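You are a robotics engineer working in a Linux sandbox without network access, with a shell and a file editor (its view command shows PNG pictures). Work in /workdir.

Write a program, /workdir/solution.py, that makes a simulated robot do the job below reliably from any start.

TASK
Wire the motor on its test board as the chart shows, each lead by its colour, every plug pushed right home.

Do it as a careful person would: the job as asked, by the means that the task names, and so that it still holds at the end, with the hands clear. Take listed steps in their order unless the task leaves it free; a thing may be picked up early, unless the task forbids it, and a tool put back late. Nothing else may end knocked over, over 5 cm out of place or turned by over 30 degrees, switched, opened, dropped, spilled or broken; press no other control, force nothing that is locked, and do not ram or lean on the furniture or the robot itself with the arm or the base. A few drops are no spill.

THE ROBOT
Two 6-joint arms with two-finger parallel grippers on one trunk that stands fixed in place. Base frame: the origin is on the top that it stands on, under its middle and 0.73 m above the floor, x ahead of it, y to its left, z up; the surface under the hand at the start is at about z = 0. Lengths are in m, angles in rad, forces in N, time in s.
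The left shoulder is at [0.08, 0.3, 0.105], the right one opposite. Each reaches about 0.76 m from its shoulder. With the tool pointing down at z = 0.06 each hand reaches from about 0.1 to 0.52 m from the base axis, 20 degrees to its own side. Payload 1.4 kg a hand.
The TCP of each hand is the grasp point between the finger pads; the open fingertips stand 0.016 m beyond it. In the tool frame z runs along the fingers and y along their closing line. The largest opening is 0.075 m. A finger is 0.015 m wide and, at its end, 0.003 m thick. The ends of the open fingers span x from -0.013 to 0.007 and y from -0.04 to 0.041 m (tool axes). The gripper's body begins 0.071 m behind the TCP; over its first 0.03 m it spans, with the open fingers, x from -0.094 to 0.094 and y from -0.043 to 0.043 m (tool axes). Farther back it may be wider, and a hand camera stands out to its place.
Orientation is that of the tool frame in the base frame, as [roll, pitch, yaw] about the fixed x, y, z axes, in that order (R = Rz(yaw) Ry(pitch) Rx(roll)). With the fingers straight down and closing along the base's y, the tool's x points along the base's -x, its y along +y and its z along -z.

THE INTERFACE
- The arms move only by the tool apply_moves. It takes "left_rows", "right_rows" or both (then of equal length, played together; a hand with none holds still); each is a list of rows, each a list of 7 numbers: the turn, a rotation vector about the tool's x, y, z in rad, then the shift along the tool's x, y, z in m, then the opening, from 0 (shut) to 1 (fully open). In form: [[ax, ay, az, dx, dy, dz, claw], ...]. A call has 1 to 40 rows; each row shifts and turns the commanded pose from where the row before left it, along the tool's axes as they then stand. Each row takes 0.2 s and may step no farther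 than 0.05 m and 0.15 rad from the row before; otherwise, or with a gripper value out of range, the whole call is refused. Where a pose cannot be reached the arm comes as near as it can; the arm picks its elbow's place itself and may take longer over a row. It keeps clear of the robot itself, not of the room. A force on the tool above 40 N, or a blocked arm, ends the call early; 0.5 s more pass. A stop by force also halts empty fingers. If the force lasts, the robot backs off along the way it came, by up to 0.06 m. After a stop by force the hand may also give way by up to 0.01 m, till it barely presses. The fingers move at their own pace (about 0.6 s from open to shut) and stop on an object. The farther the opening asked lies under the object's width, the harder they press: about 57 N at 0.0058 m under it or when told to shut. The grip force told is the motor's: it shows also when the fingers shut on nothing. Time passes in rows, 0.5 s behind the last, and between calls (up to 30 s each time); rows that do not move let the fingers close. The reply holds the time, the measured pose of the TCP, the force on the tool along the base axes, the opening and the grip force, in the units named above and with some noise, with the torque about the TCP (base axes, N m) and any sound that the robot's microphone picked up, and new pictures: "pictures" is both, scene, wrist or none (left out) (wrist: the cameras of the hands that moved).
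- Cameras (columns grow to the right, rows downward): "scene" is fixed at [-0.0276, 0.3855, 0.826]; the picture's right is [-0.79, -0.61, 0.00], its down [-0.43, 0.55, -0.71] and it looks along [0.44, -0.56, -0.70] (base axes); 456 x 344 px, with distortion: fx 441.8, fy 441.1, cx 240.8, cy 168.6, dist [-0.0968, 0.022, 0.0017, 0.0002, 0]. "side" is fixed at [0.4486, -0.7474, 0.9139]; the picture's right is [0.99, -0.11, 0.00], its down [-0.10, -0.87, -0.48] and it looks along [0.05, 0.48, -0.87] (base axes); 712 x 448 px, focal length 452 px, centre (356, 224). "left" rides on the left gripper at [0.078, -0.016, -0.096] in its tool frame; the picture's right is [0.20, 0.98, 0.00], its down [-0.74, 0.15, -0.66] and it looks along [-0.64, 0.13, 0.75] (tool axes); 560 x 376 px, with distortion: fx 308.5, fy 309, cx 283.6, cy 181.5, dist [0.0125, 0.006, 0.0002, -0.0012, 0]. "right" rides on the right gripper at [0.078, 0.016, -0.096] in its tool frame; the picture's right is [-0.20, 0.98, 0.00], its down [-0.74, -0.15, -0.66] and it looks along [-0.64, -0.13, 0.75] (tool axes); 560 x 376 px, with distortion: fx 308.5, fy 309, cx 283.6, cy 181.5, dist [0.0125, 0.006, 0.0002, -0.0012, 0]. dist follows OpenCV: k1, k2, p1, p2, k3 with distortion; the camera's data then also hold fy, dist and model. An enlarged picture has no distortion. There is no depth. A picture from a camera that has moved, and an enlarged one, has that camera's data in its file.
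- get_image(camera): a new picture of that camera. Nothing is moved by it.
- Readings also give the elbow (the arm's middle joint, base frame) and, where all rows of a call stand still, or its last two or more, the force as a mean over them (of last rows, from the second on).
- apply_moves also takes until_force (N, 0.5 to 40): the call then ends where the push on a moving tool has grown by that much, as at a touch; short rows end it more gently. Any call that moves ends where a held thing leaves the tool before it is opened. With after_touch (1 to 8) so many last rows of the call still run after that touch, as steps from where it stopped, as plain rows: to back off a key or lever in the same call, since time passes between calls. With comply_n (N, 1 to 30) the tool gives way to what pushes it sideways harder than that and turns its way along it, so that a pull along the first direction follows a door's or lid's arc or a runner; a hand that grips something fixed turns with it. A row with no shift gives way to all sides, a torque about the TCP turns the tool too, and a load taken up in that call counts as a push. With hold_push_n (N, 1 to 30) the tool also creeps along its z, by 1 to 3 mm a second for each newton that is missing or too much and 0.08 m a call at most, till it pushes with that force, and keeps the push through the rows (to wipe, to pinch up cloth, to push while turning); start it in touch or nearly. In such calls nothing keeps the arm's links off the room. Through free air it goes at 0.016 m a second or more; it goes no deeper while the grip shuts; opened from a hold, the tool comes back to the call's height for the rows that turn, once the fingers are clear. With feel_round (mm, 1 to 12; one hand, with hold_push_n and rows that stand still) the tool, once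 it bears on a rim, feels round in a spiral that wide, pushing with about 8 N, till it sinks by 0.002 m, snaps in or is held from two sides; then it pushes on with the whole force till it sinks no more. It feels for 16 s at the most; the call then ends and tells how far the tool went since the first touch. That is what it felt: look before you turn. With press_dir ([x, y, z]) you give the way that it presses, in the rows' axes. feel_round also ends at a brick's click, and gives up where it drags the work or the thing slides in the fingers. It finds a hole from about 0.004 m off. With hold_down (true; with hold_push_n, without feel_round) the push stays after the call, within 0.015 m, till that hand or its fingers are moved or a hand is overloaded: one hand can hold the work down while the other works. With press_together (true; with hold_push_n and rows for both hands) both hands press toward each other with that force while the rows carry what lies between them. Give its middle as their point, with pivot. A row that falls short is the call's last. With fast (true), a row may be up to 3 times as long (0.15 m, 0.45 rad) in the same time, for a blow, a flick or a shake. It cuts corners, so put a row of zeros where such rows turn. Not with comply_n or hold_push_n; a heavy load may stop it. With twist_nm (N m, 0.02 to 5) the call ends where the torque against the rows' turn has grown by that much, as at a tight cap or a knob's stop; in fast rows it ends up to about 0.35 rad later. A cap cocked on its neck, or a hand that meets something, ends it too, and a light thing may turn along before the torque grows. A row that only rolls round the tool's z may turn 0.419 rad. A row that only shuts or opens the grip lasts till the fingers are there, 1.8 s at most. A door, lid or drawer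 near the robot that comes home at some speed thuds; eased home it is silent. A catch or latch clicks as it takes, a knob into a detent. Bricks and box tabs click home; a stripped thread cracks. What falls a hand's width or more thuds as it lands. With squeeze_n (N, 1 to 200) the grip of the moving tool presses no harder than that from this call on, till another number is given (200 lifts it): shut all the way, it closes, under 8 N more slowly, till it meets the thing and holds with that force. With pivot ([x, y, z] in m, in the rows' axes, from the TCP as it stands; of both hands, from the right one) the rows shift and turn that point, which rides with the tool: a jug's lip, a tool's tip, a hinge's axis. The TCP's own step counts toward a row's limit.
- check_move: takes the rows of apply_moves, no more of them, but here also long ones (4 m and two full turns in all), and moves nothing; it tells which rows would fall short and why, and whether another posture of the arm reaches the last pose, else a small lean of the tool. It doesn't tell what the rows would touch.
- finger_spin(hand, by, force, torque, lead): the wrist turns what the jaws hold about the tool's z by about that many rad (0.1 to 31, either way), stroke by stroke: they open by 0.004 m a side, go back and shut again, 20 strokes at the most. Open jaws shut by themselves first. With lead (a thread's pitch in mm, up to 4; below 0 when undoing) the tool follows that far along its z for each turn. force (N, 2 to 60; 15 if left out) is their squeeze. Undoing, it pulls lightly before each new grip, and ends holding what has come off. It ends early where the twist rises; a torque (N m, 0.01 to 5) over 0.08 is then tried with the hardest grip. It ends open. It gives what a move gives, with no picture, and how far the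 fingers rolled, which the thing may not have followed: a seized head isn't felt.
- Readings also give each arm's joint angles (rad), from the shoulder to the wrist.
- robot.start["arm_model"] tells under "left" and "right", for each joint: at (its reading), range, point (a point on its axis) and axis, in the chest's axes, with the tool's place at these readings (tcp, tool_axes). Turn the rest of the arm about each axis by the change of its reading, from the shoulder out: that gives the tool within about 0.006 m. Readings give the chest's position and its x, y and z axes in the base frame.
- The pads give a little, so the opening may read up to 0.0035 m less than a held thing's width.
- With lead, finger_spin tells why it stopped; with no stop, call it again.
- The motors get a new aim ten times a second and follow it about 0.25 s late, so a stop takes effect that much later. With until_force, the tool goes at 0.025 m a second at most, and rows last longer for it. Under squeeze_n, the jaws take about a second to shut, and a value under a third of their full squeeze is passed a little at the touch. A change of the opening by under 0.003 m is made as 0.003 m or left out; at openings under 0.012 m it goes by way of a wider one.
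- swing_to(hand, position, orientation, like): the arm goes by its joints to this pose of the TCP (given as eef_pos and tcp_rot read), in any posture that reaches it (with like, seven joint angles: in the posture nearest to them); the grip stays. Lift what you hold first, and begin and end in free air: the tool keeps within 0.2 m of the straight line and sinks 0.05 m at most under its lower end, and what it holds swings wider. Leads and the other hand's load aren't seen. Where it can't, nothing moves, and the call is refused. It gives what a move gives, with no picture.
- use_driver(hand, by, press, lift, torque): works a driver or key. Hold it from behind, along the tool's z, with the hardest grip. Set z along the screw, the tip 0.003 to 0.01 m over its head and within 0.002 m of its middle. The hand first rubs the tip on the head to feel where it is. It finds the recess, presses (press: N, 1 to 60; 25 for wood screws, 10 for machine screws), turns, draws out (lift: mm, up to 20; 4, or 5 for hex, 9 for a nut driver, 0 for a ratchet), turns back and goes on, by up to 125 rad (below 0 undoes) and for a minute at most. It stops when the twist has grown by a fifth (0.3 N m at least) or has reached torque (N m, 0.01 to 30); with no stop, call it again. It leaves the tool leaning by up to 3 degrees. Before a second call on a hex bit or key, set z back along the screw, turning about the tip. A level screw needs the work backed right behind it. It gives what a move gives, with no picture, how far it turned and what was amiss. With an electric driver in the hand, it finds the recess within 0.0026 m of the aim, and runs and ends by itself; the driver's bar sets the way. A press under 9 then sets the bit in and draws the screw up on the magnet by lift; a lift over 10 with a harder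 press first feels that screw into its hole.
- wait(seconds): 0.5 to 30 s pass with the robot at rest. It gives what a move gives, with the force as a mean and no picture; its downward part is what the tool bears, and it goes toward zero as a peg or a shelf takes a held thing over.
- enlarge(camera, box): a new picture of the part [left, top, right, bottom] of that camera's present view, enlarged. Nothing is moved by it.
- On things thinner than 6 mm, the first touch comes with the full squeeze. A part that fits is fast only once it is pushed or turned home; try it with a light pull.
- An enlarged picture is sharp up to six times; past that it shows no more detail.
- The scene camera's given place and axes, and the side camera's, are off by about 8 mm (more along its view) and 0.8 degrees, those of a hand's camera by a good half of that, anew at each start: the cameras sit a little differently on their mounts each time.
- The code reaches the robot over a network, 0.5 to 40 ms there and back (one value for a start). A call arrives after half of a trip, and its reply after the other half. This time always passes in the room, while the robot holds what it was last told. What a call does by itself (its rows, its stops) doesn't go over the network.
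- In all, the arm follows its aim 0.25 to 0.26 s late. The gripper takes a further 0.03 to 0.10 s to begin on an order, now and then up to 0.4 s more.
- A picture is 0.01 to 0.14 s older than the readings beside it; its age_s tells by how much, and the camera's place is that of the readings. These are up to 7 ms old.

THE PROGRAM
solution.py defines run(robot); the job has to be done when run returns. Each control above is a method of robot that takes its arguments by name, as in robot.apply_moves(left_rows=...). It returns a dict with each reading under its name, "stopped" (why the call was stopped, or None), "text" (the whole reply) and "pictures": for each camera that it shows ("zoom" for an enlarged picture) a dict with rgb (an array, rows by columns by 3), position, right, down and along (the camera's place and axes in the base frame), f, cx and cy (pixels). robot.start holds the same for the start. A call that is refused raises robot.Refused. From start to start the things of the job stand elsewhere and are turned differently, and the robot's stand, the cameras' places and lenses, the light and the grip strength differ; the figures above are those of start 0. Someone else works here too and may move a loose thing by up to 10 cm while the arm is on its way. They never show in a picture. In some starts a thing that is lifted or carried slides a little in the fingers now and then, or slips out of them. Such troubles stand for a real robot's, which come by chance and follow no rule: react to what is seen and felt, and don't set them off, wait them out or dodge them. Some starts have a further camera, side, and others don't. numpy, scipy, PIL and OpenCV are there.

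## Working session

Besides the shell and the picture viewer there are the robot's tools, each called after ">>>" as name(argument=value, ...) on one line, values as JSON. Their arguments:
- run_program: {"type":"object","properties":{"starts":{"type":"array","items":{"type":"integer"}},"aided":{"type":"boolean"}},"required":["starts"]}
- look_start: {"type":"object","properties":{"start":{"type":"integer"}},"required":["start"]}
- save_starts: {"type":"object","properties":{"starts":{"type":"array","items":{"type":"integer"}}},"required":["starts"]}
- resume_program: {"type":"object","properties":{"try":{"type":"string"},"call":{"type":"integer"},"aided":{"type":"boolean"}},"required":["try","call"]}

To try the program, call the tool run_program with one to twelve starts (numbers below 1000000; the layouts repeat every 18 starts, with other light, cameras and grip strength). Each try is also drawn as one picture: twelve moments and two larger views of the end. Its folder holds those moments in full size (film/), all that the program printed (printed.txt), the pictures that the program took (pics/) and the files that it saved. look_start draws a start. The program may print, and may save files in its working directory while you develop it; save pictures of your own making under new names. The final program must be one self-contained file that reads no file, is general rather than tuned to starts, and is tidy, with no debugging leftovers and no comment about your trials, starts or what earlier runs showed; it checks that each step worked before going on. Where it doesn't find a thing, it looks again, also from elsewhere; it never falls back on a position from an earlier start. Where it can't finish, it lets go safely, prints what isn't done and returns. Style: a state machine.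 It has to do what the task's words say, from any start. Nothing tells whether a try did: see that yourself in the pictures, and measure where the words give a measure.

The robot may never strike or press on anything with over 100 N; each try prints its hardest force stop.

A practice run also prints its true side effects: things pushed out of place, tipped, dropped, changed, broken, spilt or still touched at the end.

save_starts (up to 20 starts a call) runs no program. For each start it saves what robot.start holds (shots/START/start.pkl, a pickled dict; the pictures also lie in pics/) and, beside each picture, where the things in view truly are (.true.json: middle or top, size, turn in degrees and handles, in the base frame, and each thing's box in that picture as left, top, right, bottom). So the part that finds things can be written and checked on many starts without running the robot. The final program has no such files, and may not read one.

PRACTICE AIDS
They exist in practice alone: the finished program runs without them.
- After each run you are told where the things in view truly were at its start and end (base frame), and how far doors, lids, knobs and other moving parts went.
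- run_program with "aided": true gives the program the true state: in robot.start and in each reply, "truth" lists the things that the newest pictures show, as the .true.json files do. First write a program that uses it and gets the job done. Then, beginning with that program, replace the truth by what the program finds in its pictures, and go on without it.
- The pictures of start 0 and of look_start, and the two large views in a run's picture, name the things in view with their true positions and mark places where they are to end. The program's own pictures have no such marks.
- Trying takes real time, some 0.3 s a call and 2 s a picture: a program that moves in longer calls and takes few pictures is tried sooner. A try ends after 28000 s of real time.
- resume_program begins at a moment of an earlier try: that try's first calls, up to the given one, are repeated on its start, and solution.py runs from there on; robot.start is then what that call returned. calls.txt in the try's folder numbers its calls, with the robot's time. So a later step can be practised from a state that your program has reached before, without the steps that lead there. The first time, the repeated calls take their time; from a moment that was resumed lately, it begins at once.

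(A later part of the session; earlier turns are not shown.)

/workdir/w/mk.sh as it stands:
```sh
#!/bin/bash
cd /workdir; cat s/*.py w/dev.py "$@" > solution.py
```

```bash
cd /workdir && sed -n 1,430p s/i_job.py
```

```text
# ------------------------------------------------------------------ the job
HOIST, TRAILING, PROUD, SURE = .54, .23, .0015, 1.48
ROUND, ROUNDS, REARINGS, PATIENCE = 8, 3, 3, 50
IN_HAND = np.array([.012, 0, .022])


class Job:
    """The state machine. Each state is a method that returns the next one, or raises Trouble."""

    def __init__(self, robot):
        self.robot = robot
        self.arms = [Arm(robot, hand) for hand in ('left', 'right')]
        self.arm = self.worker = self.B = self.C = self.wiring = self.held = self.anchor = self.landed = None
        self.calibrated, self.views, self.seated, self.eyes = [], [], {}, []
        self.loose, self.tries = {colour: [] for colour in COLOURS}, dict.fromkeys(COLOURS, 0)
        self.paid_out, self.jammed = {colour: [] for colour in COLOURS}, {name: [] for name in SOCKETS}
        self.looks, self.presses = dict.fromkeys(SOCKETS, 0), dict.fromkeys(SOCKETS, 0)
        self.troubles, self.setbacks, self.socket, self.proud, self.shaken = 0, 0, None, set(), False
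        self.fixtures = [post(twist([.02, 0, 0, 0, -slant, 0]), (0, 0), .032, 1.) for slant in rad([0, 14, 28])] + [post(np.eye(4), (.02, 0), .05, .03)]
        self.fixtures += [cube(picture['position'], .07) for name, picture in robot.start['pictures'].items() if name in ('scene', 'side')]

    # ---- what stands in the room
    def other(self):
        return self.arms[self.arm is self.arms[0]]

    def standing(self):
        return [post(self.B, SOCKETS[name], BODY_RADIUS, .09) for name in self.seated if name != self.socket]

    def cables(self, height=.16):
        """Where the cables of the seated plugs may be; the loop of a whole lead falls toward the motor."""
        zones = []
        for colour in COLOURS:
            ends = np.array([SOCKETS[name] for name in self.seated if self.seated[name] == colour])
            if len(ends):
                (x0, y0), (x1, y1) = ends.min(0), ends.max(0)
                zones.append(solid(self.B, (x0, x1, y0, .07 if len(ends) > 1 else y1), height, rounding=.008))
        return np.reshape(zones, (-1, 16))

    def solids(self, cables=0., arm=None):
        """All that the moving arm must keep clear of, with the cables up to a height; or the `arm`, once the other has made way."""
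        other = self.arms[(arm or self.arm) is self.arms[0]]
        chart = [solid(self.B, (-.28, .28, .125, .45), .28)] if self.C is None else chart_solids(self.C)
        limbs = [] if other is self.arm else [cube(ball[:3], ball[3]) for ball in other.balls(other.q, FULL_GAP)[0][::-2]]
        return np.array([*self.fixtures, post(np.eye(4), other.base, BASE_RADIUS, BASE_TOP), *board_solids(self.B), *chart, *limbs,
                         *self.standing(), *(self.cables(cables) if cables else [])])

    def clutter(self):
        """The solids together with the loose plugs."""
        return np.array([*self.solids(), *(plug_solid(plug) for plugs in self.loose.values() for plug in plugs)])

    def hole(self, name):
        return ap(self.B, [*SOCKETS[name], TOP])

    def farness(self, name):
        """How far a socket lies toward the end of the board that is away from the working arm, where plugs are best reared."""
        return -np.sign(ap(inv(self.B), self.worker.base)[0]) * SOCKETS[name][0]

    def cramped(self, name):
        return np.linalg.norm((self.hole(name) - self.worker.base)[:2]) < .16

    def ends(self, colour):
        return sorted(self.wiring[colour], key=self.farness, reverse=True)

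    def leads(self):
        """The leads in their turn: those at the far end last, and at each end the back row first, where no loop is in the way yet."""
        return sorted(self.wiring, key=lambda colour: (sum(map(self.farness, self.wiring[colour])) > 0,
                                                       -sum(SOCKETS[name][1] for name in self.wiring[colour])))

    def plugging(self, arm, held, name):
        return plan_plugging(arm, held, self.hole(name), self.solids(arm=arm), self.cables(), self.jammed[name])

    def best_hold(self, *names):
        """The arm and the hold on a plug that suit these sockets best."""
        def cost(arm, angle):
            costs = [sum(self.plugging(arm, held_plug(angle + slip), name)[0] for name in names) for slip in rad([0, -2, 4, 8])]
            return (costs[0] + np.minimum(costs[1:], 5 * len(names)).sum()) / 4 + 3 * abs(angle - WORK_ANGLE) + 6 * (arm is not self.worker)

        options = [(cost(arm, angle), arm, angle) for arm in self.arms for angle in rad(np.arange(-3, 48, 4))]
        least, arm, angle = min(options, key=lambda option: option[0])
        P('  hold', names, arm.hand, round(deg(angle)), round(least, 2))  #D
        if least == np.inf:
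            raise Trouble(f'no hand reaches {" and ".join(names)}')
        return arm, held_plug(angle)

    # ---- moving
    def travel(self, q, floor=.02, pace=1., rest=3):
        """Go to joint angles by a clear way. A plug whose lead is fast at its other end stays within the cable's reach."""
        if q is None:
            raise Trouble('a place is out of reach')
        arm, leash = self.arm, (self.anchor, LEAD_REACH) if self.held and self.anchor is not None else None
        arm.follow(arm.route(q, self.solids(.14), floor=floor, leash=leash), pace=pace, rest=rest)

    def swing_over(self, goal):
        """Carry a plug over the fast end of its lead in a wide arc, so that the cable is drawn out of the board's gaps and lifted."""
        arm, start = self.arm, self.arm.T[:3, 3]
        if self.anchor is None or np.linalg.norm((goal - start)[:2]) < .16:
            return
        if not self.upright:
            start = self.anchor + (LEAD_REACH - .01) * unit((start - self.anchor) * [1, 1, 0])
            start[0] = max(start[0], .12)
        for t in (0, .15, .4, .7):
            stops = (self.over(start + t * (goal - start), height) for height in np.arange(.38, .09, -.02))
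            q = next((q for q in stops if q is not None and np.linalg.norm(arm.pose(q)[:3, 3] - self.anchor) < LEAD_REACH - .008 * (t == 0)), None)
            if q is not None and arm.room(q, self.solids(.14)) > .01:
                self.travel(q, pace=.7, rest=0)

    def drape(self):
        """Come to a socket near the arm's base from the motor's side, so that the lead's loop falls that way and not on the base."""
        if self.anchor is not None and self.cramped(self.socket):
            self.travel(self.over((self.hole(self.socket) + self.anchor) / 2 + .12 * self.B[:3, 1], .22), pace=.5)
            film(self)  #D

    def come_over(self, T):
        """Go above the pose T, as high over the cables as the arm can reach."""
        out = unit((T[:3, 3] - self.arm.base) * [1, 1, 0])
        poses = [shifted(T, height * UP + away * out) for height in (.085, .06, .04, .02) for away in (0, .02, -.02)]
        self.travel(next((q for q in map(self.arm.reach, poses) if q is not None), None), floor=.04, pace=.7)

    def shift(self, by, pace=.5, rest=3):
        self.arm.follow(self.arm.line(shifted(self.arm.T, by)), pace=pace, rest=rest)

    def over(self, at, height):
        """Joint angles that have the hand over a place, leaning no more than it must."""
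        out = (at - self.arm.base) * [1, 1, 0]
        at = self.arm.base + unit(out) * np.clip(np.linalg.norm(out), .2 + .2 * height, .62 - .2 * height) + height * UP
        return self.arm.lean(frame(attitude(bearing(-out), 0), at))

    def hold(self, plug):
        self.held = plug
        self.arm.load = np.zeros((0, 4)) if plug is None else plug_balls(plug)

    def grips(self):
        return self.arm.gap == 0 and .008 < self.arm.span < .0135

    def let_go(self):
        self.arm.grip(OPEN_TO_PASS)
        self.hold(None)
        self.shift(.05 * unit(3 * UP - self.arm.T[:3, 2]))

    def park(self):
        """Draw the arm in and turn it to its own side; less far if that is toward the walls of the corner that the table stands in."""
        arm = self.arm
        walls = np.array([solid(self.B, (-2, 2, .36, 2), 2.), solid(self.B, (.76, 2, -2, 2), 2.)])
        places = np.array([(.6, -.55, .35, 1., 0, 0), (.3, -.7, .35, 1.2, 0, 0), (.15, -.85, .35, 1.25, 0, 0)]) * [np.sign(arm.base[1]), 1, 1, 1, 1, 1]
        q = next((q for q in places if arm.room(q, walls) > .02), places[-1])
        self.travel(np.r_[arm.q[0], q[1:]], rest=0)
        self.travel(q)

    def use(self, arm):
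        """Make this the moving arm, after the other one has been put out of its way."""
        if arm is not self.arm:
            self.arm = self.arms[arm is self.arms[0]]
            self.park()
            self.arm = arm
        if arm not in self.calibrated:
            self.calibrate()

    # ---- seeing
    def screens(self):
        return board_solids(self.B) + chart_solids(self.C)

    def face(self, sight):
        """Bring the hand's camera where it has the best sight, from elsewhere than lately; tells whether that could be done."""
        self.arm.gap = .015
        q = sight.vantage(self.arm, self.solids(.16), self.eyes)
        if q is not None:
            self.eyes.append(ap(self.arm.pose(q), self.arm.mount[:3, 3]))
            self.travel(q, floor=.06)
        return q is not None

    def calibrate(self):
        """Look at the board from many sides, and learn from that how the arm's readings err."""
        arm, start, rng, sights, views = self.arm, self.B, np.random.default_rng(0), [], []
        arm.gap = FULL_GAP
        while len(sights) < 8:
            if len(views) > 24:
                raise Trouble('the board is not seen well enough')
            solids, wary, options = self.solids(.16), len(sights) < 2, []
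            for _ in range(600):
                target = ap(self.B, [rng.uniform(-.1, .12), rng.uniform(-.1, -.03), TOP])
                q = arm.reach(camera_pose(arm, target, bearing(arm.base - target) + rng.uniform(-1.7, 1.7), rng.uniform(0, .7),
                                          rng.uniform(.28 if wary else .19, .42)), .1)
                if q is not None and arm.room(q, solids, floor=.08) > (.03 if wary else .02):
                    novelty = min([np.linalg.norm((q - read) * [2, 1, 1, 1, 2, 1]) for read, _ in views] + [9])
                    options.append((novelty - .4 * np.linalg.norm(q - arm.q), q))
            if not options:
                raise Trouble('no place to look at the board from')
            arm.follow(arm.route(max(options, key=lambda option: option[0])[1], solids, .03 if wary else .015, .06), rest=4)
            view = arm.look()
            views.append((arm.read, view))
            CB = match_discs(view, inv(view.T) @ self.B, .06 if len(sights) < 3 else .025)
            if CB is not None:
                CB, covariance, rims = fit_edges(view, CB, .01)
                if (rims > .6).sum() >= 3:
                    sights.append((arm.read, view, CB, covariance))
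                    self.B, misfit, tips = calibrate(arm, sights, start, .002 if self.calibrated else .015)
        P('cal', arm.hand, len(views), round(misfit, 2), tips, deg(arm.offset), self.B[:2, 3], deg(bearing(self.B[:, 0])))  #D
        for read, view in views:
            view.T = arm.pose(read + arm.error(read + arm.offset)) @ arm.mount
            self.views.append(view)
        if self.calibrated:
            self.B = start
        self.calibrated.append(arm)

    def survey(self):
        """Bring the places of the loose plugs up to date from a new picture; returns those of the lead in work that it shows."""
        view, seen = self.arm.look(), {}
        supports, screens = np.array(board_solids(self.B)), np.array(chart_solids(self.C)[:1] + self.standing())
        for colour, known in self.loose.items():
            count = 2 - list(self.seated.values()).count(colour)
            seen[colour] = [plug for plug in find_loose(view, colour, supports, screens) if plug.score > 1.2][:count] if count else []
            hidden = [plug for plug in known if np.isnan(view.sample(view.pixels(plug.at(np.array([[0, MIDDLE]]))))).any()
                      and all(np.linalg.norm(plug.tip - other.tip) > .015 for other in seen[colour])]
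            self.loose[colour] = (seen[colour] + hidden)[:count]
        import sys; keep(sys._getframe(1).f_code.co_name.replace('refine', 'near'), self, loose={c: [(p.tip, p.axis, p.score) for p in ps] for c, ps in seen.items()})  #D
        return seen[self.colour]

    def refine(self, within):
        """Find the plug that is to be picked again, now from close by and `within` a distance of its place; None if it is not seen."""
        def moved(plug):
            return np.linalg.norm(plug.at(MIDDLE) - self.plug.at(MIDDLE))

        seen = min((plug for plug in self.survey() if moved(plug) < within), key=moved, default=None)
        likely = seen and (seen.score > SURE or seen.axis @ self.plug.axis > .7 and moved(seen) < .02)
        for rough in filter(None, (seen, self.plug) if likely else (self.plug, seen)):
            at = ap(inv(self.arm.T), rough.at(.027))
            fit = self.arm.sees(at) and fit_loose(self.arm.look(at, .11), self.colour, rough)
            P('  lying', rough is seen, (rough.at(MIDDLE) - self.plug.at(MIDDLE)) * 1000, round(deg(wrap(bearing(rough.axis) - bearing(self.plug.axis)))), round(rough.score, 2), 'fit', *([(fit.at(MIDDLE) - rough.at(MIDDLE)) * 1000, deg([wrap(bearing(fit.axis) - bearing(rough.axis)), fit.axis[2]]), round(fit.score, 2)] if fit else [None]))  #D
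            keep('lying', self, rough=(rough.tip, rough.axis), fit=((fit or rough).tip, (fit or rough).axis))  #D
            if fit:
                return fit
        return seen if likely and seen.score > 1.6 - .1 * self.setbacks else None

    def look_in_hand(self):
        if not self.grips():
            raise Trouble('the plug is gone from the fingers')
        return self.arm.look(IN_HAND, .1)

    def measure_held(self, *views):
        """Find the plug between the fingers; the views since it last moved there count together."""
        mount = self.arm.mount
        plug = find_held(views, mount, self.colour, self.held, rad(np.arange(-15, 26, 5)))
        P('  held', plug.tip * 1000, deg([grip_angle(plug), plug.axis[1]]), round(plug.score, 2)); keep('held', self, held=(plug.tip, plug.axis), before=(self.held.tip, self.held.axis), views=[slim(v) for v in views[:-1]])  #D
        joint = self.held_views and find_held([*self.held_views[:2], *views], mount, self.colour, self.held, [])
        if joint: P('  joint', joint.tip * 1000, deg([grip_angle(joint), joint.axis[1]]), round(joint.score, 2))  #D
        if joint and joint.score > plug.score - .08:
            plug, self.held_views = joint, [*self.held_views, *views]
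        else:
            self.held_views = list(views)
        if plug.score < np.interp(grip_angle(plug), rad([0, 15]), [.5, .6]):
            raise Trouble('the plug in the hand is not seen')
        self.hold(plug)

    def board_here(self, least=.9):
        """The board's pose as the hand's camera has it now, and how much of each socket's rim is seen."""
        view = self.arm.look()
        CB, _, rims = fit_edges(view, inv(view.T) @ self.B, .004)
        if (rims > .6).sum() < 2:
            moved = match_discs(view, inv(view.T) @ self.B, .02)
            if moved is not None:
                CB, _, rims = max((CB, _, rims), fit_edges(view, moved, .004), key=lambda fit: fit[2].sum())
        keep('board', self, CB=CB)  #D
        if rims[rims > .25].sum() < least:
            raise Trouble('the sockets are not seen')
        P('  board', (ap(view.T @ CB, [*SOCKETS[self.socket or 'E'], TOP]) - self.hole(self.socket or 'E')) * 1000, deg(logr((view.T @ CB @ inv(self.B))[:3, :3])), ' '.join(f'{r * 10:.0f}' for r in rims))  #D
        return view.T @ CB, dict(zip(SOCKETS, rims))

    def standing_out(self, board, name):
        """How far the plug in a socket stands out of it; None if that is not to be seen from here."""
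        home = Plug(ap(board, [*SOCKETS[name], TOP - PIN_LENGTH]), -board[:3, 2])
        at = ap(inv(self.arm.T), home.at(MIDDLE))
        if not self.arm.sees(at):
            return None
        out, score = fit_standing(self.arm.look(at), self.seated[name], home)
        P('  out', name, round(out * 1000, 1), round(score, 2)); keep('seated', self, home=(home.tip, home.axis), fit=(home.at(out), home.axis), name=name)  #D
        return out if score > .45 else None

    # ---- the states: getting ready
    def find_board(self):
        cameras = [name for name in ('scene', 'side') if name in self.robot.start['pictures']]
        camera = cameras[self.setbacks % len(cameras)]
        self.B = search_board(View(self.robot.get_image(camera=camera)['pictures'][camera]))[1]
        self.worker = min(self.arms, key=lambda arm: np.linalg.norm(arm.base - self.B[:3, 3]))
        self.use(self.worker)
        return self.read_chart

    def read_chart(self):
        """Find the chart in the pictures taken so far, and look at it till its lines are plain."""
        self.C, views = search_chart(self.views, self.B)[1], []
        for _ in range(6):
            face = self.C @ CHART_FACE
            self.face(Sight(ap(face, grid(-.18, .19, .08, .25, .04, .01).reshape(-1, 3)), board_solids(self.B), .36, 0, face[:3, 2]))
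            views.append(self.arm.look())
            score, self.C = search_chart(self.views + views, self.B)
            self.wiring = read_chart(views[-3:], self.C) or read_chart(self.views + views, self.C)
            P('chart', round(score, 2), ap(self.C, [0, .0965, 0]), deg(bearing(self.C[:, 0])), self.wiring, read_chart(views, self.C) is not None)  #D
            REC.append(dict(tag='chart', views=[slim(v) for v in views], B=self.B))  #D
            if self.wiring:
                self.setbacks = 0
                return self.choose
        raise Trouble('the chart is not read')

    def locate(self):
        """See whether the board still stands where it did."""
        self.shaken = False
        self.use(self.worker)
        for slack in (.025, .05, .08):
            self.face(Sight(ap(self.B, HOLES), self.screens(), .3))
            view = self.arm.look()
            guesses = [inv(view.T) @ self.B, match_discs(view, inv(view.T) @ self.B, slack)]
            CB, _, rims = max((fit_edges(view, CB, .01) for CB in guesses if CB is not None), key=lambda fit: fit[2].sum())
            B = view.T @ CB
            P('  located', (B - self.B)[:3, 3] * 1000, round(deg(bearing((inv(self.B) @ B)[:, 0])), 1), ' '.join(f'{r * 10:.0f}' for r in rims))  #D
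            if (rims > .6).sum() >= 4:
                if np.abs(ap(B, HOLES) - ap(self.B, HOLES))[:, :2].max() > .008:
                    self.B = flat(*B[:2, 3], bearing(B[:, 0]))
                break
        return self.choose

    def take_up(self, colour, socket):
        if socket != self.socket:
            self.setbacks, self.eyes, self.failed = 0, [], []
        self.colour, self.socket = colour, socket
        self.anchor = next((self.hole(name) + .04 * UP for name in self.seated if self.seated[name] == colour and name != socket), None)

    def choose(self):
        """Take up the next thing to be done. A lead that has had many tries waits for the others, unless it is half done."""
        if self.shaken:
            return self.locate
        for name, colour in self.seated.items():
            if name not in self.wiring[colour] and self.tries[colour] < ROUND * ROUNDS:
                self.tries[colour] += 1
                self.take_up(colour, name)
                return self.move_over
            if name in self.proud and self.presses[name] < 3:
                self.presses[name] += 1
                self.take_up(colour, name)
                return self.reseat
        todo = [(colour, name) for colour in self.leads() for name in self.ends(colour)
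                if name not in self.seated and self.tries[colour] < ROUND * ROUNDS - 1]
        if not todo:
            return self.inspect
        self.take_up(*min(todo, key=lambda item: (item[0] not in self.seated.values(), self.tries[item[0]] // ROUND)))
        self.tries[self.colour] += 1
        return self.seek

    # ---- the states: fetching a plug
    def seek(self):
        """Look for a loose plug of the lead, each time where it is the most likely to lie and has not been looked for."""
        self.use(self.worker)
        spots = ap(self.B, grid(-.45, .55, -.3, .3, .025, .12).reshape(-1, 3))
        spots = spots if self.anchor is None else spots[np.linalg.norm((spots - self.anchor)[:, :2], axis=1) < LEAD_REACH + .06]
        sight = Sight(cast(spots, -UP + 0 * spots, np.array(board_solids(self.B))) + .01 * UP, self.screens(), .27)
        for plug in self.loose[self.colour]:
            sight.weights += 40 * np.exp(-(np.linalg.norm(sight.spots - plug.at(MIDDLE), axis=1) / .08) ** 2)
        doubtful = []
        for _ in range(12):
            seen = self.face(sight) and self.survey()
            sight.weights *= 1 - ramp(sight.quality(self.arm, self.arm.T), 0, .4) * .9
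            if seen and seen[0].score < SURE and all(np.linalg.norm(seen[0].tip - plug.tip) > .02 for plug in doubtful):
                seen = self.face(Sight(seen[0].at(np.array([0, .03, .06])) + .004 * UP, self.screens(), .18)) and self.survey()
                doubtful += seen[:1] if seen else []
            if seen and seen[0].score > SURE:
                return self.plan
        if not doubtful:
            raise Trouble(f'no loose {self.colour} plug is seen')
        self.loose[self.colour] = [max(doubtful, key=lambda plug: plug.score)]
        return self.plan

    def beside(self, plug):
        """How far it is from the place where a plug is gripped to the nearest other loose plug's axis, and which way."""
        def moved(other):
            return np.linalg.norm((other.at(MIDDLE) - plug.at(MIDDLE))[:2])

        own = min((other for other in self.loose[self.colour] if moved(other) < .025), key=moved, default=plug)
        others = [other.at(np.linspace(0, .055, 23)) for plugs in self.loose.values() for other in plugs if other is not own]
        step = min((np.reshape(others, (-1, 3)) - own.at(GRIP_BACK)) * [1, 1, 0], key=np.linalg.norm, default=np.ones(3))
        return np.linalg.norm(step), unit(step)

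    def plan(self):
        """Settle which plug is taken, by which arm and how."""
        options = []
        for arm in (self.worker, self.other()):
            for plug in self.loose[self.colour]:
                grasp, cost = plan_grasp(arm, plug, self.solids(arm=arm), self.failed)
                cost += np.interp(self.beside(plug)[0], [.012, .028], [40, 0]) + np.interp(plug.score, [1.2, 1.5], [60, 0])
                options += [(cost + 110 * (arm is not self.worker), arm, plug, grasp)] if grasp else []
            if any(option[0] < 130 for option in options):
                break
        if all(option[0] > 320 for option in options):
            raise Trouble(f'the {self.colour} plug is out of reach')
        _, arm, self.plug, self.grasp = min(options, key=lambda option: option[0])
        P('  plan', arm.hand, ap(inv(self.B), self.plug.at(MIDDLE)), round(deg(bearing(self.B[:3, :3].T @ self.plug.axis))), round(self.plug.score, 2), self.grasp.way, deg([self.grasp.skew, self.grasp.roll, self.grasp.tilt]), round(_))  #D
        self.use(arm)
        return self.approach

    def approach(self):
        """Go over the plug, till a look from there finds it where it was thought to be."""
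        arm = self.arm
        for _ in range(3):
            T = self.grasp.pose(self.plug)
            arm.gap = OPEN_TO_LOOK
            stops = (arm.lean(shifted(T, -back * T[:3, 2])) for back in (.065, .045, .03))
            self.travel(next((q for q in stops if q is not None), None))
            plug = self.refine(.13)
            grasp = plug and plan_grasp(arm, plug, self.solids(), self.failed, self.grasp)[0]
            if not grasp:
                break
            self.plug, self.grasp = plug, grasp
            change = inv(T) @ grasp.pose(plug)
            if np.linalg.norm(change[:3, 3]) < .02 and np.linalg.norm(logr(change[:3, :3])) < rad(25):
                return self.pick
        raise Trouble('the plug is not where it was')

    def pick(self):
        """Grip the lying plug. A finger is aimed between it and a close neighbour, and pushes that aside if it comes down on it."""
        arm, grasp = self.arm, self.grasp
        T = grasp.pose(self.plug)
        arm.follow(arm.line(shifted(T, -.028 * T[:3, 2])), pace=.6, rest=3)
        plug = self.refine(.015)
        plug = plug if plug and plug.axis @ self.plug.axis > .7 else self.plug
        T, (apart, toward) = grasp.pose(plug), self.beside(plug)
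        arm.gap, across = grasp.gap - np.clip(.031 - apart, 0, .008), unit(T[:3, 1] * [1, 1, 0])
        T = shifted(T, -across * (across @ toward) * np.interp(apart, [.012, .023], [.0055, 0]))
        arm.settle(shifted(T, -.014 * T[:3, 2]), GRIP_POINT, .0015, upright=.5)
        arm.follow(arm.line(shifted(T, -.002 * UP), step=.005), push=-2 * UP, pace=.3)
        P('  gap', round(arm.gap, 3), arm.miss(T, GRIP_POINT, 0)[:3] * 1000, round(apart, 3), round((arm.lowest() - plug.at(GRIP_BACK)[2]) * 1000, 1))  #D
        self.failed.append(T)
```

```bash
cd /workdir && sed -n 431,860p s/i_job.py; cat w/dev.py
```

```text
        if arm.lowest() > plug.at(GRIP_BACK)[2]:
            arm.grip(arm.gap + .02)
            self.shift(.035 * UP)
            raise Trouble('the fingers do not get down to the plug')
        arm.grip(0)
        lying = plug.moved(inv(arm.T))
        P('  grip', arm.span, lying.at(GRIP_BACK) * 1000, round(deg(grip_angle(lying))))  #D
        self.shift(.035 * UP)
        film(self); arm.look(np.array([0, 0, .01]), .12); keep('picked', self)  #D
        if not self.grips():
            raise Trouble('the grip missed the plug')
        self.hold(held_plug(grip_angle(lying), np.clip((lying.tip - GRIP_POINT) @ lying.axis, .03, .044)))
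        self.plug, self.upright, self.landed, self.failed = plug, False, None, []
        self.rearings, self.misses = REARINGS * (grasp.square and grasp.way > 0 and arm is self.worker), 0
        self.loose[self.colour] = [other for other in self.loose[self.colour] if np.linalg.norm(other.tip - plug.tip) > .01][:self.anchor is None]
        return self.rear

    def side(self, at):
        """The end of the board, as the sign of its x, that a place is nearer to."""
        return np.sign(ap(inv(self.B), at)[0])

    def landing(self, hole):
        """Where to set a hanging plug down, so that it trails to a free place in good reach, and to a new one if it has had to be redone."""
        self.loose[self.colour] = []
        spots, base = ap(self.B, [self.landed, 1, 1] * grid(.3, .39, -.18, .11, .02, 0).reshape(-1, 3)), self.arm.base
        clutter, lines = self.clutter(), unit(spots - hole)
        ends = hole + TRAILING * lines
        cost = np.maximum(np.linalg.norm(spots - base, axis=1) - .48, 0) + 3 * np.maximum(.24 - np.linalg.norm(ends - base, axis=1), 0)
        cost += 5 * np.maximum(.125 - distances(np.array([solid(self.B, MAINS, TOP)]), ends), 0)
        cost += .04 * (lines * unit(ends - base)).sum(1) + sum(.15 * np.exp(-(np.linalg.norm(ends - old, axis=1) / .05) ** 2) for old in self.paid_out[self.colour])
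        return spots[(cost - np.minimum(distances(clutter, spots), .1) / 2 - np.minimum(distances(clutter, ends), .08)).argmin()]

    def hoist(self):
        """Lift the lead till it hangs free of the others, and pay it out on the bare table at the end of the board where it is to land."""
        arm, hole = self.arm, self.hole(self.socket) * [1, 1, 0]
        for height in (.15, .3, .42, HOIST):
            self.travel(self.over(self.plug.at(.09), height), pace=.5, rest=0)
        arm.send([], rest=6)
        film(self)  #D
        spot = self.landing(hole)
        line = unit(spot - hole)
        self.travel(self.over(spot, HOIST), pace=.4, rest=5)
        for along, height in ((0, .4), (0, .33), (.05, .29), (.12, .24), (.17, .18)):
            self.travel(self.over(spot - along * line, height), pace=.4, rest=0)
        self.plug = Plug(hole + (TRAILING + MIDDLE) * line, line)
        self.loose[self.colour] = [self.plug]
        self.paid_out[self.colour].append(self.plug.at(MIDDLE))
        P('  spot', ap(inv(self.B), spot)); film(self)  #D
        return self.hover if self.upright else self.rear

    def handy(self, plug, solids):
        """Whether the working arm has room for a square grip on a plug that comes to rest about like this one."""
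        arm, middle = self.worker, plug.at(MIDDLE)
        axes = (heading(bearing(plug.axis) + turn) for turn in rad([0, -20, 20]))
        way = (arm.reach(GRASPS[0].pose(Plug(middle + MIDDLE * axis, axis)), .08) for axis in axes)
        return all(q is not None and arm.room(q, solids, OPEN_TO_LOOK, -.02, False) > .008 and arm.hand_room(q, OPEN_TO_LOOK) > BASE_BERTH for q in way)

    def lay(self):
        """Put the plug down where the working arm can take it well."""
        arm, clutter, way, options = self.arm, self.clutter(), np.sign(grip_angle(self.held)), []
        home = ap(self.B, [.25 * self.side(arm.T[:3, 3]), -.02, 0]) if self.anchor is None else self.anchor
        solids = self.solids(arm=self.worker)
        for at in ap(self.B, grid(-.33, .34, -.24, .1, .03, BODY_RADIUS).reshape(-1, 3)):
            free = distances(clutter, at[None])[0]
            cost = np.linalg.norm(at - home) + 3 * max(.075 - free, 0) + max(ap(inv(self.B), at)[1], 0)
            cost += np.interp(np.linalg.norm(at - self.worker.base), [.15, .27, .38, .6], [.3, 0, 0, .3]) + .3 * np.linalg.norm(at - arm.T[:3, 3])
            if free < .015 or self.anchor is not None and np.linalg.norm(at - self.anchor) > LEAD_REACH - .03:
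                continue
            for turn in rad([0, -30, 30, -60, 60, -80, 80]):
                axis = heading(bearing(self.worker.base - at) + turn)
                plug, bent = Plug(at + MIDDLE * axis, axis), 0 if self.anchor is None else abs(wrap(bearing(axis) - bearing(at - self.anchor)))
                options.append((cost + .03 * abs(turn) + .08 * bent + .25 * (not self.handy(plug, solids)), plug))
        for _, plug in sorted(options, key=lambda option: option[0]):
            for tilt in sorted(range(0, 36, 5), key=lambda tilt: abs(grip_angle(self.held) - way * np.pi / 2 - rad(tilt))):
                pitch = grip_angle(self.held) - way * np.pi / 2 - rad(tilt)
                T = shifted(Grasp(way, 0, 0, tilt).pose(plug), (.002 + abs(np.sin(pitch)) * (GRIP_BACK if way * pitch < 0 else .018)) * UP)
                q = arm.reach(T)
                if q is not None and arm.room(q, self.solids(), OPEN_TO_PASS, -.02, False) > .005:
                    self.swing_over(T[:3, 3])
                    self.travel(arm.lean(shifted(T, .04 * UP)), pace=.6, rest=0)
                    arm.follow(arm.line(T), pace=.4)
                    self.loose[self.colour].insert(0, plug)
                    self.let_go()
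                    P('  laid', ap(inv(self.B), plug.at(MIDDLE)), tilt); film(self)  #D
                    return self.choose
        raise Trouble('no place to lay the plug')

    def rear(self):
        """Turn the plug between the lightly shut fingers, with its tip against the wall of a block."""
        arm, held = self.arm, self.held
        if not self.rearings:
            return self.lay
        best, hold = self.best_hold(self.socket)
        angle = np.clip(grip_angle(hold), rad(16) if self.spares() else -1, WORK_ANGLE) if best is arm else WORK_ANGLE
        angle -= rad(3) * (self.anchor is not None)
        rearing = plan_rearing(arm, held, angle, self.B, self.solids(), self.cables(), self.anchor)
        if not rearing:
            return self.lay
        if self.anchor is None and self.landed is None and self.side(rearing.spot) != self.side(arm.T[:3, 3]):
            self.landed = self.side(rearing.spot)
            return self.hoist
        lean, tilt, toward = rearing.lean, rearing.tilt, rearing.toward
        P('  site', ap(inv(self.B), rearing.spot), round(deg(bearing(self.B[:3, :3].T @ toward))), deg([lean, tilt]))  #D
        T = rearing.pose(lean, tilt)
        self.swing_over(rearing.spot)
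        self.travel(arm.lean(shifted(T, .03 * UP - .016 * toward)), floor=.01, pace=.7, rest=0)
        arm.follow(arm.line(shifted(T, .002 * UP - .01 * toward)), pace=.5)
        if arm.settle(shifted(T, -.01 * toward), held.tip, .002, tries=3) > .02:
            raise Trouble('the hand is held back')
        arm.follow(arm.line(T, step=.004), push=2.5 * toward, point=held.tip, pace=.3)
        rearing.spot = rearing.spot - toward * (arm.miss(T, GRIP_POINT, 0)[:3] @ toward)
        P('  wall', (arm.miss(T, GRIP_POINT, 0)[:3] @ np.c_[toward, UP] * 1000).round(1)); arm.look(IN_HAND, .12); keep('wall', self)  #D
        arm.grip(0, 1)
        push = 3.3
        trace = []  #D
        for _ in range(14):
            if lean < rad(45):
                tilt += np.clip(rearing.last_tilt - tilt, -rad(7), rad(7))
            aim = arm.lean(rearing.pose(max(lean - rad(12), UPRIGHT_ANGLE), tilt), GRIP_POINT)
            if aim is None:
                break
            arm.follow([aim], push=push * toward, point=GRIP_POINT, pace=.3)
            before, lean = lean, np.arcsin(np.clip((rearing.spot - ap(arm.T, GRIP_POINT)) @ toward / rearing.length, -1, 1))
            trace.append(f'{push:.1f}:{deg(lean):.0f}+{deg(np.arcsin(arm.T[:3, 2] @ -toward)):.0f}/{(ap(arm.T, GRIP_POINT)[2] - rearing.length * np.cos(lean)) * 1000:.0f}')  #D
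            if lean + tilt < angle + rad(4):
                break
            push = np.clip(push + np.interp(before - lean, rad([2, 6, 14]), [.7, 0, -1.]), 1.5, 3 / np.cos(min(lean, rad(65))))
        P('  arc', *trace)  #D
        arm.grip(0)
        self.hold(held_plug(angle))
        self.shift(.01 * UP - .03 * toward)
        self.held_views, first = [], self.look_in_hand()
        self.shift(.03 * UP)
        self.measure_held(first, self.look_in_hand())
        if not .028 < (self.held.tip - GRIP_POINT) @ self.held.axis < .047:
            raise Trouble('the plug is not held by its body')
        self.rearings -= 1
        self.upright = grip_angle(self.held) < (rad(40) if self.rearings > 1 else STEEPEST_GRIP)
        if not self.upright:
            return self.rear
        if self.anchor is None and self.landed != self.side(self.hole(self.socket)):
            self.landed = self.side(self.hole(self.socket))
            return self.hoist
        return self.hover

    # ---- the states: plugging it in
    def hover(self):
        """Bring the plug over its socket, till it sits in the fingers as it was thought to."""
        arm, hole = self.arm, self.hole(self.socket)
        for _ in range(4):
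            angle = grip_angle(self.held)
            if angle > STEEPEST_GRIP:
                return self.rear
            cost, self.bearing = self.plugging(arm, self.held, self.socket)
            P('  plugging', arm.hand, round(cost, 2), self.bearing and round(deg(wrap(self.bearing - bearing(arm.base - hole)))))  #D
            if self.bearing is None:
                return self.relay
            self.swing_over(hole)
            self.drape()
            self.come_over(plugging_pose(self.held, hole, UP, self.bearing))
            first = self.look_in_hand()
            arm.follow(arm.line(plugging_pose(self.held, hole + .015 * UP, UP, self.bearing), self.held.tip), pace=.5, rest=3)
            self.measure_held(first, self.look_in_hand())
            if abs(grip_angle(self.held) - angle) < rad(6):
                return self.aim
        raise Trouble('the plug keeps turning in the fingers')

    def spares(self):
        return [name for name in SOCKETS if name not in self.seated and name not in self.wiring[self.colour]]

    def relay(self):
        """The plug is held too much askew for its socket: set it into a spare one, where it can be gripped anew."""
        arm, hold = self.best_hold(self.socket)
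        costs = {name: self.plugging(self.arm, self.held, name)[0] + self.plugging(arm, hold, name)[0] +
                 10 * np.linalg.norm(self.hole(name) - self.hole(self.socket)) for name in self.spares()}
        if min(costs.values(), default=np.inf) == np.inf:
            return self.rear if grip_angle(self.held) > grip_angle(hold) else self.lay
        self.socket = min(costs, key=costs.get)
        return self.hover

    def aim(self):
        arm, board = self.arm, self.board_here()[0]
        self.mouth, self.up = ap(board, [*SOCKETS[self.socket], TOP]), board[:3, 2]
        aside = .0013 * heading(2.4 * self.misses) * (self.misses > 1)
        self.goal = plugging_pose(self.held, self.mouth + aside, self.up, self.bearing)
        arm.follow(arm.line(shifted(self.goal, .005 * self.up), self.held.tip, .004), pace=.3)
        miss = arm.settle(shifted(self.goal, .0025 * self.up), self.held.tip, .0008, upright=.3)
        P('  aimed', round(miss * 1000, 1), self.off())  #D
        return self.enter

    def off(self):  #D
        return (self.arm.miss(self.goal, self.held.tip, 57.3) * [1000, 1000, 1000, 1, 1, 1]).round(1)  #D

    def bear(self, force, rock=0.):
        """Push the held plug along its socket; tells whether it was heard to snap in."""
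        return 'snap' in self.arm.push(self.held.tip, -force * self.up, rock)

    def depth(self):
        return (self.mouth - ap(self.arm.T, self.held.tip)) @ self.up

    def enter(self):
        """Set the pin in lightly. If it stands on the rim instead, learn from that touch where its tip is."""
        arm, sunk = self.arm, shifted(self.goal, -.004 * self.up)
        arm.follow(arm.line(sunk, self.held.tip, .003), pace=.2)
        trace = [self.off()[:3]]  #D
        for _ in range(3):
            if self.depth() < .0025:
                arm.settle(sunk, self.held.tip, .0005, upright=.3, tries=1)
                trace.append(self.off()[:3])  #D
        self.bear(5)
        trace.append(self.off()[:3])  #D
        if .0025 < self.depth() < .0065:
            self.bear(8, .02)
        P('  entry', *trace, 'N', self.off())  #D
        if self.depth() > .0065:
            self.misses = 0
            return self.press
        self.misses, self.held_views, angle = self.misses + 1, [], grip_angle(self.held)
        self.bear(1.5)
        first, board = self.look_in_hand(), inv(arm.T) @ self.board_here()[0]
        self.shift(.015 * self.up, .3)
        self.measure_held(first, self.look_in_hand())
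        mouth, up, eye = ap(board, [*SOCKETS[self.socket], TOP]), board[:3, 2], arm.mount[:3, 3]
        tip = eye + (self.held.tip - eye) * ((mouth - eye) @ up) / ((self.held.tip - eye) @ up)
        P('  MISS', (self.held.tip - mouth) * 1000, (tip - mouth) * 1000)  #D
        if self.misses > 5:
            raise Trouble('the pin does not find the socket')
        if abs(grip_angle(self.held) - angle) > rad(5):
            return self.hover
        if np.linalg.norm(tip - self.held.tip) < .003 and np.linalg.norm(tip - mouth) > .002:
            self.hold(Plug(tip, self.held.axis))
        return self.aim

    def press(self):
        """Push harder by steps, rocking the plug if it sticks, till one step after the snap or till the robot ends the push."""
        snapped = False
        trace = []  #D
        try:
            for force, rock in ((9, 0), (11.5, 0), (14, 0), (16.5, 0), (18, .025), (20, .04), (23, .04), (26, .05)):
                before, snapped = snapped, self.bear(force, rock * (not snapped)) or snapped
                trace.append(f'{force}:{self.off()[2]}/{self.arm.reply[self.arm.hand + "_contact_force"][2]}' + '*' * snapped)  #D
                if before:
                    break
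        except Stopped:
            P('  STOPPED')  #D
            snapped = self.depth() > .0065
        P('  press', *trace, self.off())  #D
        self.bear(2)
        if not snapped: self.arm.look(IN_HAND, .1); keep('wall', self)  #D
        if snapped or self.socket in self.seated:
            return self.release
        self.withdraw()
        self.jammed[self.socket].append(self.bearing)
        if len(self.jammed[self.socket]) % 4 == 0:
            raise Trouble('the plug does not snap in')
        self.held_views = []
        return self.hover

    def release(self):
        name = self.socket
        if name not in self.seated:
            self.seated[name] = self.colour
            self.loose[self.colour] = self.loose[self.colour][:self.anchor is None]
        self.looks[name] = 0
        self.proud.discard(name)
        self.let_go()
        self.judge(name, *self.board_here(0))
        film(self)  #D
        self.shift(.05 * UP, rest=0)
        return self.choose

    # ---- the states: checking and putting right
    def judge(self, name, board, rims):
        """Take note of a plug that stands proud or is gone; tells whether the picture shows how things are."""
        out = self.standing_out(board, name)
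        if out is None and rims[name] > .85:
            del self.seated[name]
        elif out is not None and out > PROUD:
            self.proud.add(name)
        return out is not None or name not in self.seated

    def inspect(self):
        """Look the plugs over once more, since a dragged cable may have lifted one. One that is never seen well is pressed again."""
        names = [name for name in SOCKETS if name in self.seated and self.looks[name] < 3]
        if not names:
            return self.finish
        self.use(self.worker)
        self.socket = None
        names = [name for name in names if np.linalg.norm(self.hole(name) - self.hole(names[0])) < .095]
        for name in names:
            self.looks[name] += 1
        self.face(Sight(np.array([self.hole(name) + .015 * UP for name in names]), self.screens(), .19, .8))
        sight = self.board_here(0)
        for name in names:
            if self.judge(name, *sight):
                self.looks[name] = 3
            elif self.looks[name] == 3 and not self.presses[name]:
                self.proud.add(name)
        return self.choose

    def regrip(self, back, *later):
        """Take hold of the plug that stands in the socket, so far `back` from its tip and in a way that suits the `later` sockets too."""
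        name = self.socket
        arm, held = self.best_hold(name, *later)
        held = held_plug(grip_angle(held), back)
        self.use(arm)
        self.bearing, arm.gap = self.plugging(arm, held, name)[1], OPEN_TO_PASS + .004
        if self.bearing is None:
            raise Trouble('the other arm is in the way')
        T = plugging_pose(held, self.hole(name), UP, self.bearing)
        self.come_over(T)
        arm.follow(arm.line(shifted(T, .025 * UP)), pace=.5, rest=3)
        board = self.board_here(0)[0]
        out = self.standing_out(board, name)
        self.mouth, self.up = ap(board, [*SOCKETS[name], TOP]), board[:3, 2]
        self.goal = plugging_pose(held, self.mouth, self.up, self.bearing)
        T = shifted(self.goal, ((out or 0) - PIN_LENGTH) * self.up)
        arm.follow(arm.line(T), pace=.4)
        arm.settle(T, GRIP_POINT, .0015, tries=4)
        arm.grip(0)
        P('  regripped', arm.span, (arm.miss(T, GRIP_POINT, 57.3) * [1000, 1000, 1000, 1, 1, 1]).round(1)); film(self)  #D
        if not self.grips():
            if out is None:
                del self.seated[name]
            raise Trouble('the grip missed the plug')
        self.held_views, self.upright, self.rearings, self.misses = [], True, 0, 0
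        self.hold(held)

    def reseat(self):
        self.regrip(GRIP_BACK)
        return self.press

    def move_over(self):
        """Free the spare socket. Rather than pass the lead's other plug, which would twist a loop toward the arm's base, move that on first."""
        name, other = sorted(self.ends(self.colour), key=self.seated.__contains__)
        if other in self.seated and self.cramped(name) and (self.hole(other) - self.hole(name)) @ (self.hole(other) - self.hole(self.socket)) < 0:
            self.take_up(self.colour, other)
        self.regrip(DEEP_GRIP, name)
        self.withdraw()
        self.socket = name
        return self.hover

    def withdraw(self):
        """Pull the held plug, harder by steps, till its pin is clear of the socket."""
        for force in range(3, 25, 2):
            self.bear(-force, .03 * (force > 12))
            P('  pull', force, self.off(), self.arm.span)  #D
            if self.depth() < .002:
                break
        clear = self.depth() < .002 and self.grips()
        self.bear(0)
        if not clear:
            self.seated[self.socket] = self.colour
            self.proud.add(self.socket)
            raise Trouble('the plug is not drawn')
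        self.seated.pop(self.socket, None)
        self.arm.follow(self.arm.line(shifted(self.goal, .015 * self.up), self.held.tip), pace=.4, rest=0)
        self.shift(.06 * UP, rest=0)

    def unplug(self):
        """Draw the lead's first plug again, so that the lead can be paid out afresh."""
        self.socket = next(name for name in self.seated if self.seated[name] == self.colour)
        self.regrip(DEEP_GRIP)
        self.withdraw()
        self.anchor, self.landed, self.setbacks = None, self.side(self.mouth), 0
        self.plug = self.held.moved(self.arm.T)
        return self.hoist

    def drop(self):
        self.let_go()
        if self.socket in self.seated:
            self.judge(self.socket, *self.board_here(0))
        return self.choose

    def finish(self):
        if self.arm is not None:
            self.park()
        film(self, .3)  #D
        return None

    def recover(self, state, why):
        """The state that follows when one has had trouble."""
        self.troubles, self.setbacks = self.troubles + 1, self.setbacks + 1
        if state == self.finish:
            return None
        if self.wiring is None:
            return self.find_board if self.setbacks < 3 else self.finish
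        self.shaken |= state in (self.rear, self.hover, self.aim, self.enter, self.reseat, self.move_over, self.unplug)
        self.shaken |= isinstance(why, Stopped) and state != self.locate
        if self.held and self.grips() and self.socket not in self.seated and state not in (self.lay, self.drop):
            return self.lay
        if self.arm.gap == 0:
            return self.drop
        if self.troubles > PATIENCE:
            return self.finish
        if self.anchor is not None and state in (self.seek, self.plan, self.approach, self.pick) and self.setbacks % 3 == 0:
            return self.unplug
        return self.choose

    def report(self):
        if self.wiring is None:
            print('Not done: the board or the chart was not made out, so nothing is wired.')
        for colour, names in (self.wiring or {}).items():
            for name in names:
                if self.seated.get(name) != colour:
                    print(f'Not done: the {colour} lead is not plugged into {name}.')
                elif name in self.proud:
                    print(f'Not done: the {colour} plug in {name} is not right home.')


def run(robot):
    job = Job(robot)
    state = job.find_board
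    while state:
        P(state.__name__, getattr(job, 'colour', ''), getattr(job, 'socket', ''), 'call', robot.calls)  #D
        try:
            state = state()
        except Exception as why:
            P('TROUBLE', why if isinstance(why, Trouble) else traceback.format_exc()); film(job)  #D
            TROUBLES.append(why)  #D
            if len(TROUBLES) > STOP: return  #D
            state = job.recover(state, why)
        if robot.calls > LIMIT: return  #D
    job.report()


# ======================= DEV ONLY
import pickle,time,traceback,re
STOP=7;LIMIT=2500;CALLS=[];AIMS=[]
np.set_printoptions(precision=3,suppress=True,linewidth=190)
LOG=open('log.txt','w');LAST=[None];TROUBLES=[];FILM=[0]
def P(*a): print(*a,file=LOG,flush=True)
class Rec:
    f=open('log.pks','wb')
    def append(s,r): pickle.dump(r,s.f);s.f.flush()
REC=Rec()
def save(): pickle.dump((CALLS,AIMS),open('calls.pkl','wb'))
_send=Arm.send
def _send2(self,*a,**k):
    r=_send(self,*a,**k);self.aim is None or AIMS.append((self.robot.calls,self.aim.copy(),self.read.copy(),self.spring.copy(),self.lag.copy()));return r
Arm.send=_send2
def slim(v):
    d=dict(v.__dict__);d['mask']=np.isnan(v.rgb[...,0]);d['whole']=v.whole.astype('u1');del d['rgb'];return d
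_look=Arm.look
def _look2(self,*a,**k):
    LAST[0]=_look(self,*a,**k);return LAST[0]
Arm.look=_look2
def keep(tag,job,**k):
    a=job.arm;REC.append(dict(tag=tag,v=slim(LAST[0]),mount=a.mount,T=a.T,span=a.span,B=job.B,C=job.C,colour=getattr(job,'colour',None),socket=getattr(job,'socket',None),seated=dict(job.seated),hand=a.hand,**k))
def film(job,half=.48):
    r=job.robot;cam='side' if 'side' in r.start['pictures'] and job.worker.hand=='right' else 'scene'
    v=View(r.start['pictures'][cam]);pt=ap(job.B,[0,0,.05]);u,w=v.pixels(pt);h=min(v.f[0]*half/np.linalg.norm(pt-v.T[:3,3]),v.size[0]/2);H=h*2/3
    u=np.clip(u,h,v.size[0]-h);w=np.clip(w,H,v.size[1]-H)
    im=np.asarray(r.enlarge(camera=cam,box=[int(u-h),int(w-H),int(u+h),int(w+H)])['pictures']['zoom']['rgb']).astype('u1')
    import sys
    REC.append(dict(tag='film',im=im,text=f"{FILM[0]} {sys._getframe(1).f_code.co_name} {getattr(job,'socket','')}"));FILM[0]+=1
class Counted:
    def __init__(s,r): s.r=r;s.calls=0;s.start=r.start;s.Refused=r.Refused
    def __getattr__(s,n):
        f=getattr(s.r,n)
        def g(**k):
            s.calls+=1;r=f(**k)
            if n not in('get_image','enlarge','check_move'):
                odd=[l for l in r['text'].split('\n') if l.split(':')[0] not in r]
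                CALLS.append((s.calls,n,{a:(len(b) if 'rows' in a else b) for a,b in k.items()},odd,{a:b for a,b in r.items() if a not in('text','pictures')}))
            return r
        return g
_run=run
def run(robot):
    try:_run(Counted(robot))
    except Exception:P(traceback.format_exc())
    finally:P('cpu',time.process_time());save()
```

```bash
cd /workdir && bash w/mk.sh w/o.py && python3 -c "import ast;ast.parse(open('solution.py').read())" && tail -3 solution.py
```

```text
    except Exception:P(traceback.format_exc())
    finally:P('cpu',time.process_time());save()
STOP=25;LIMIT=2600
```

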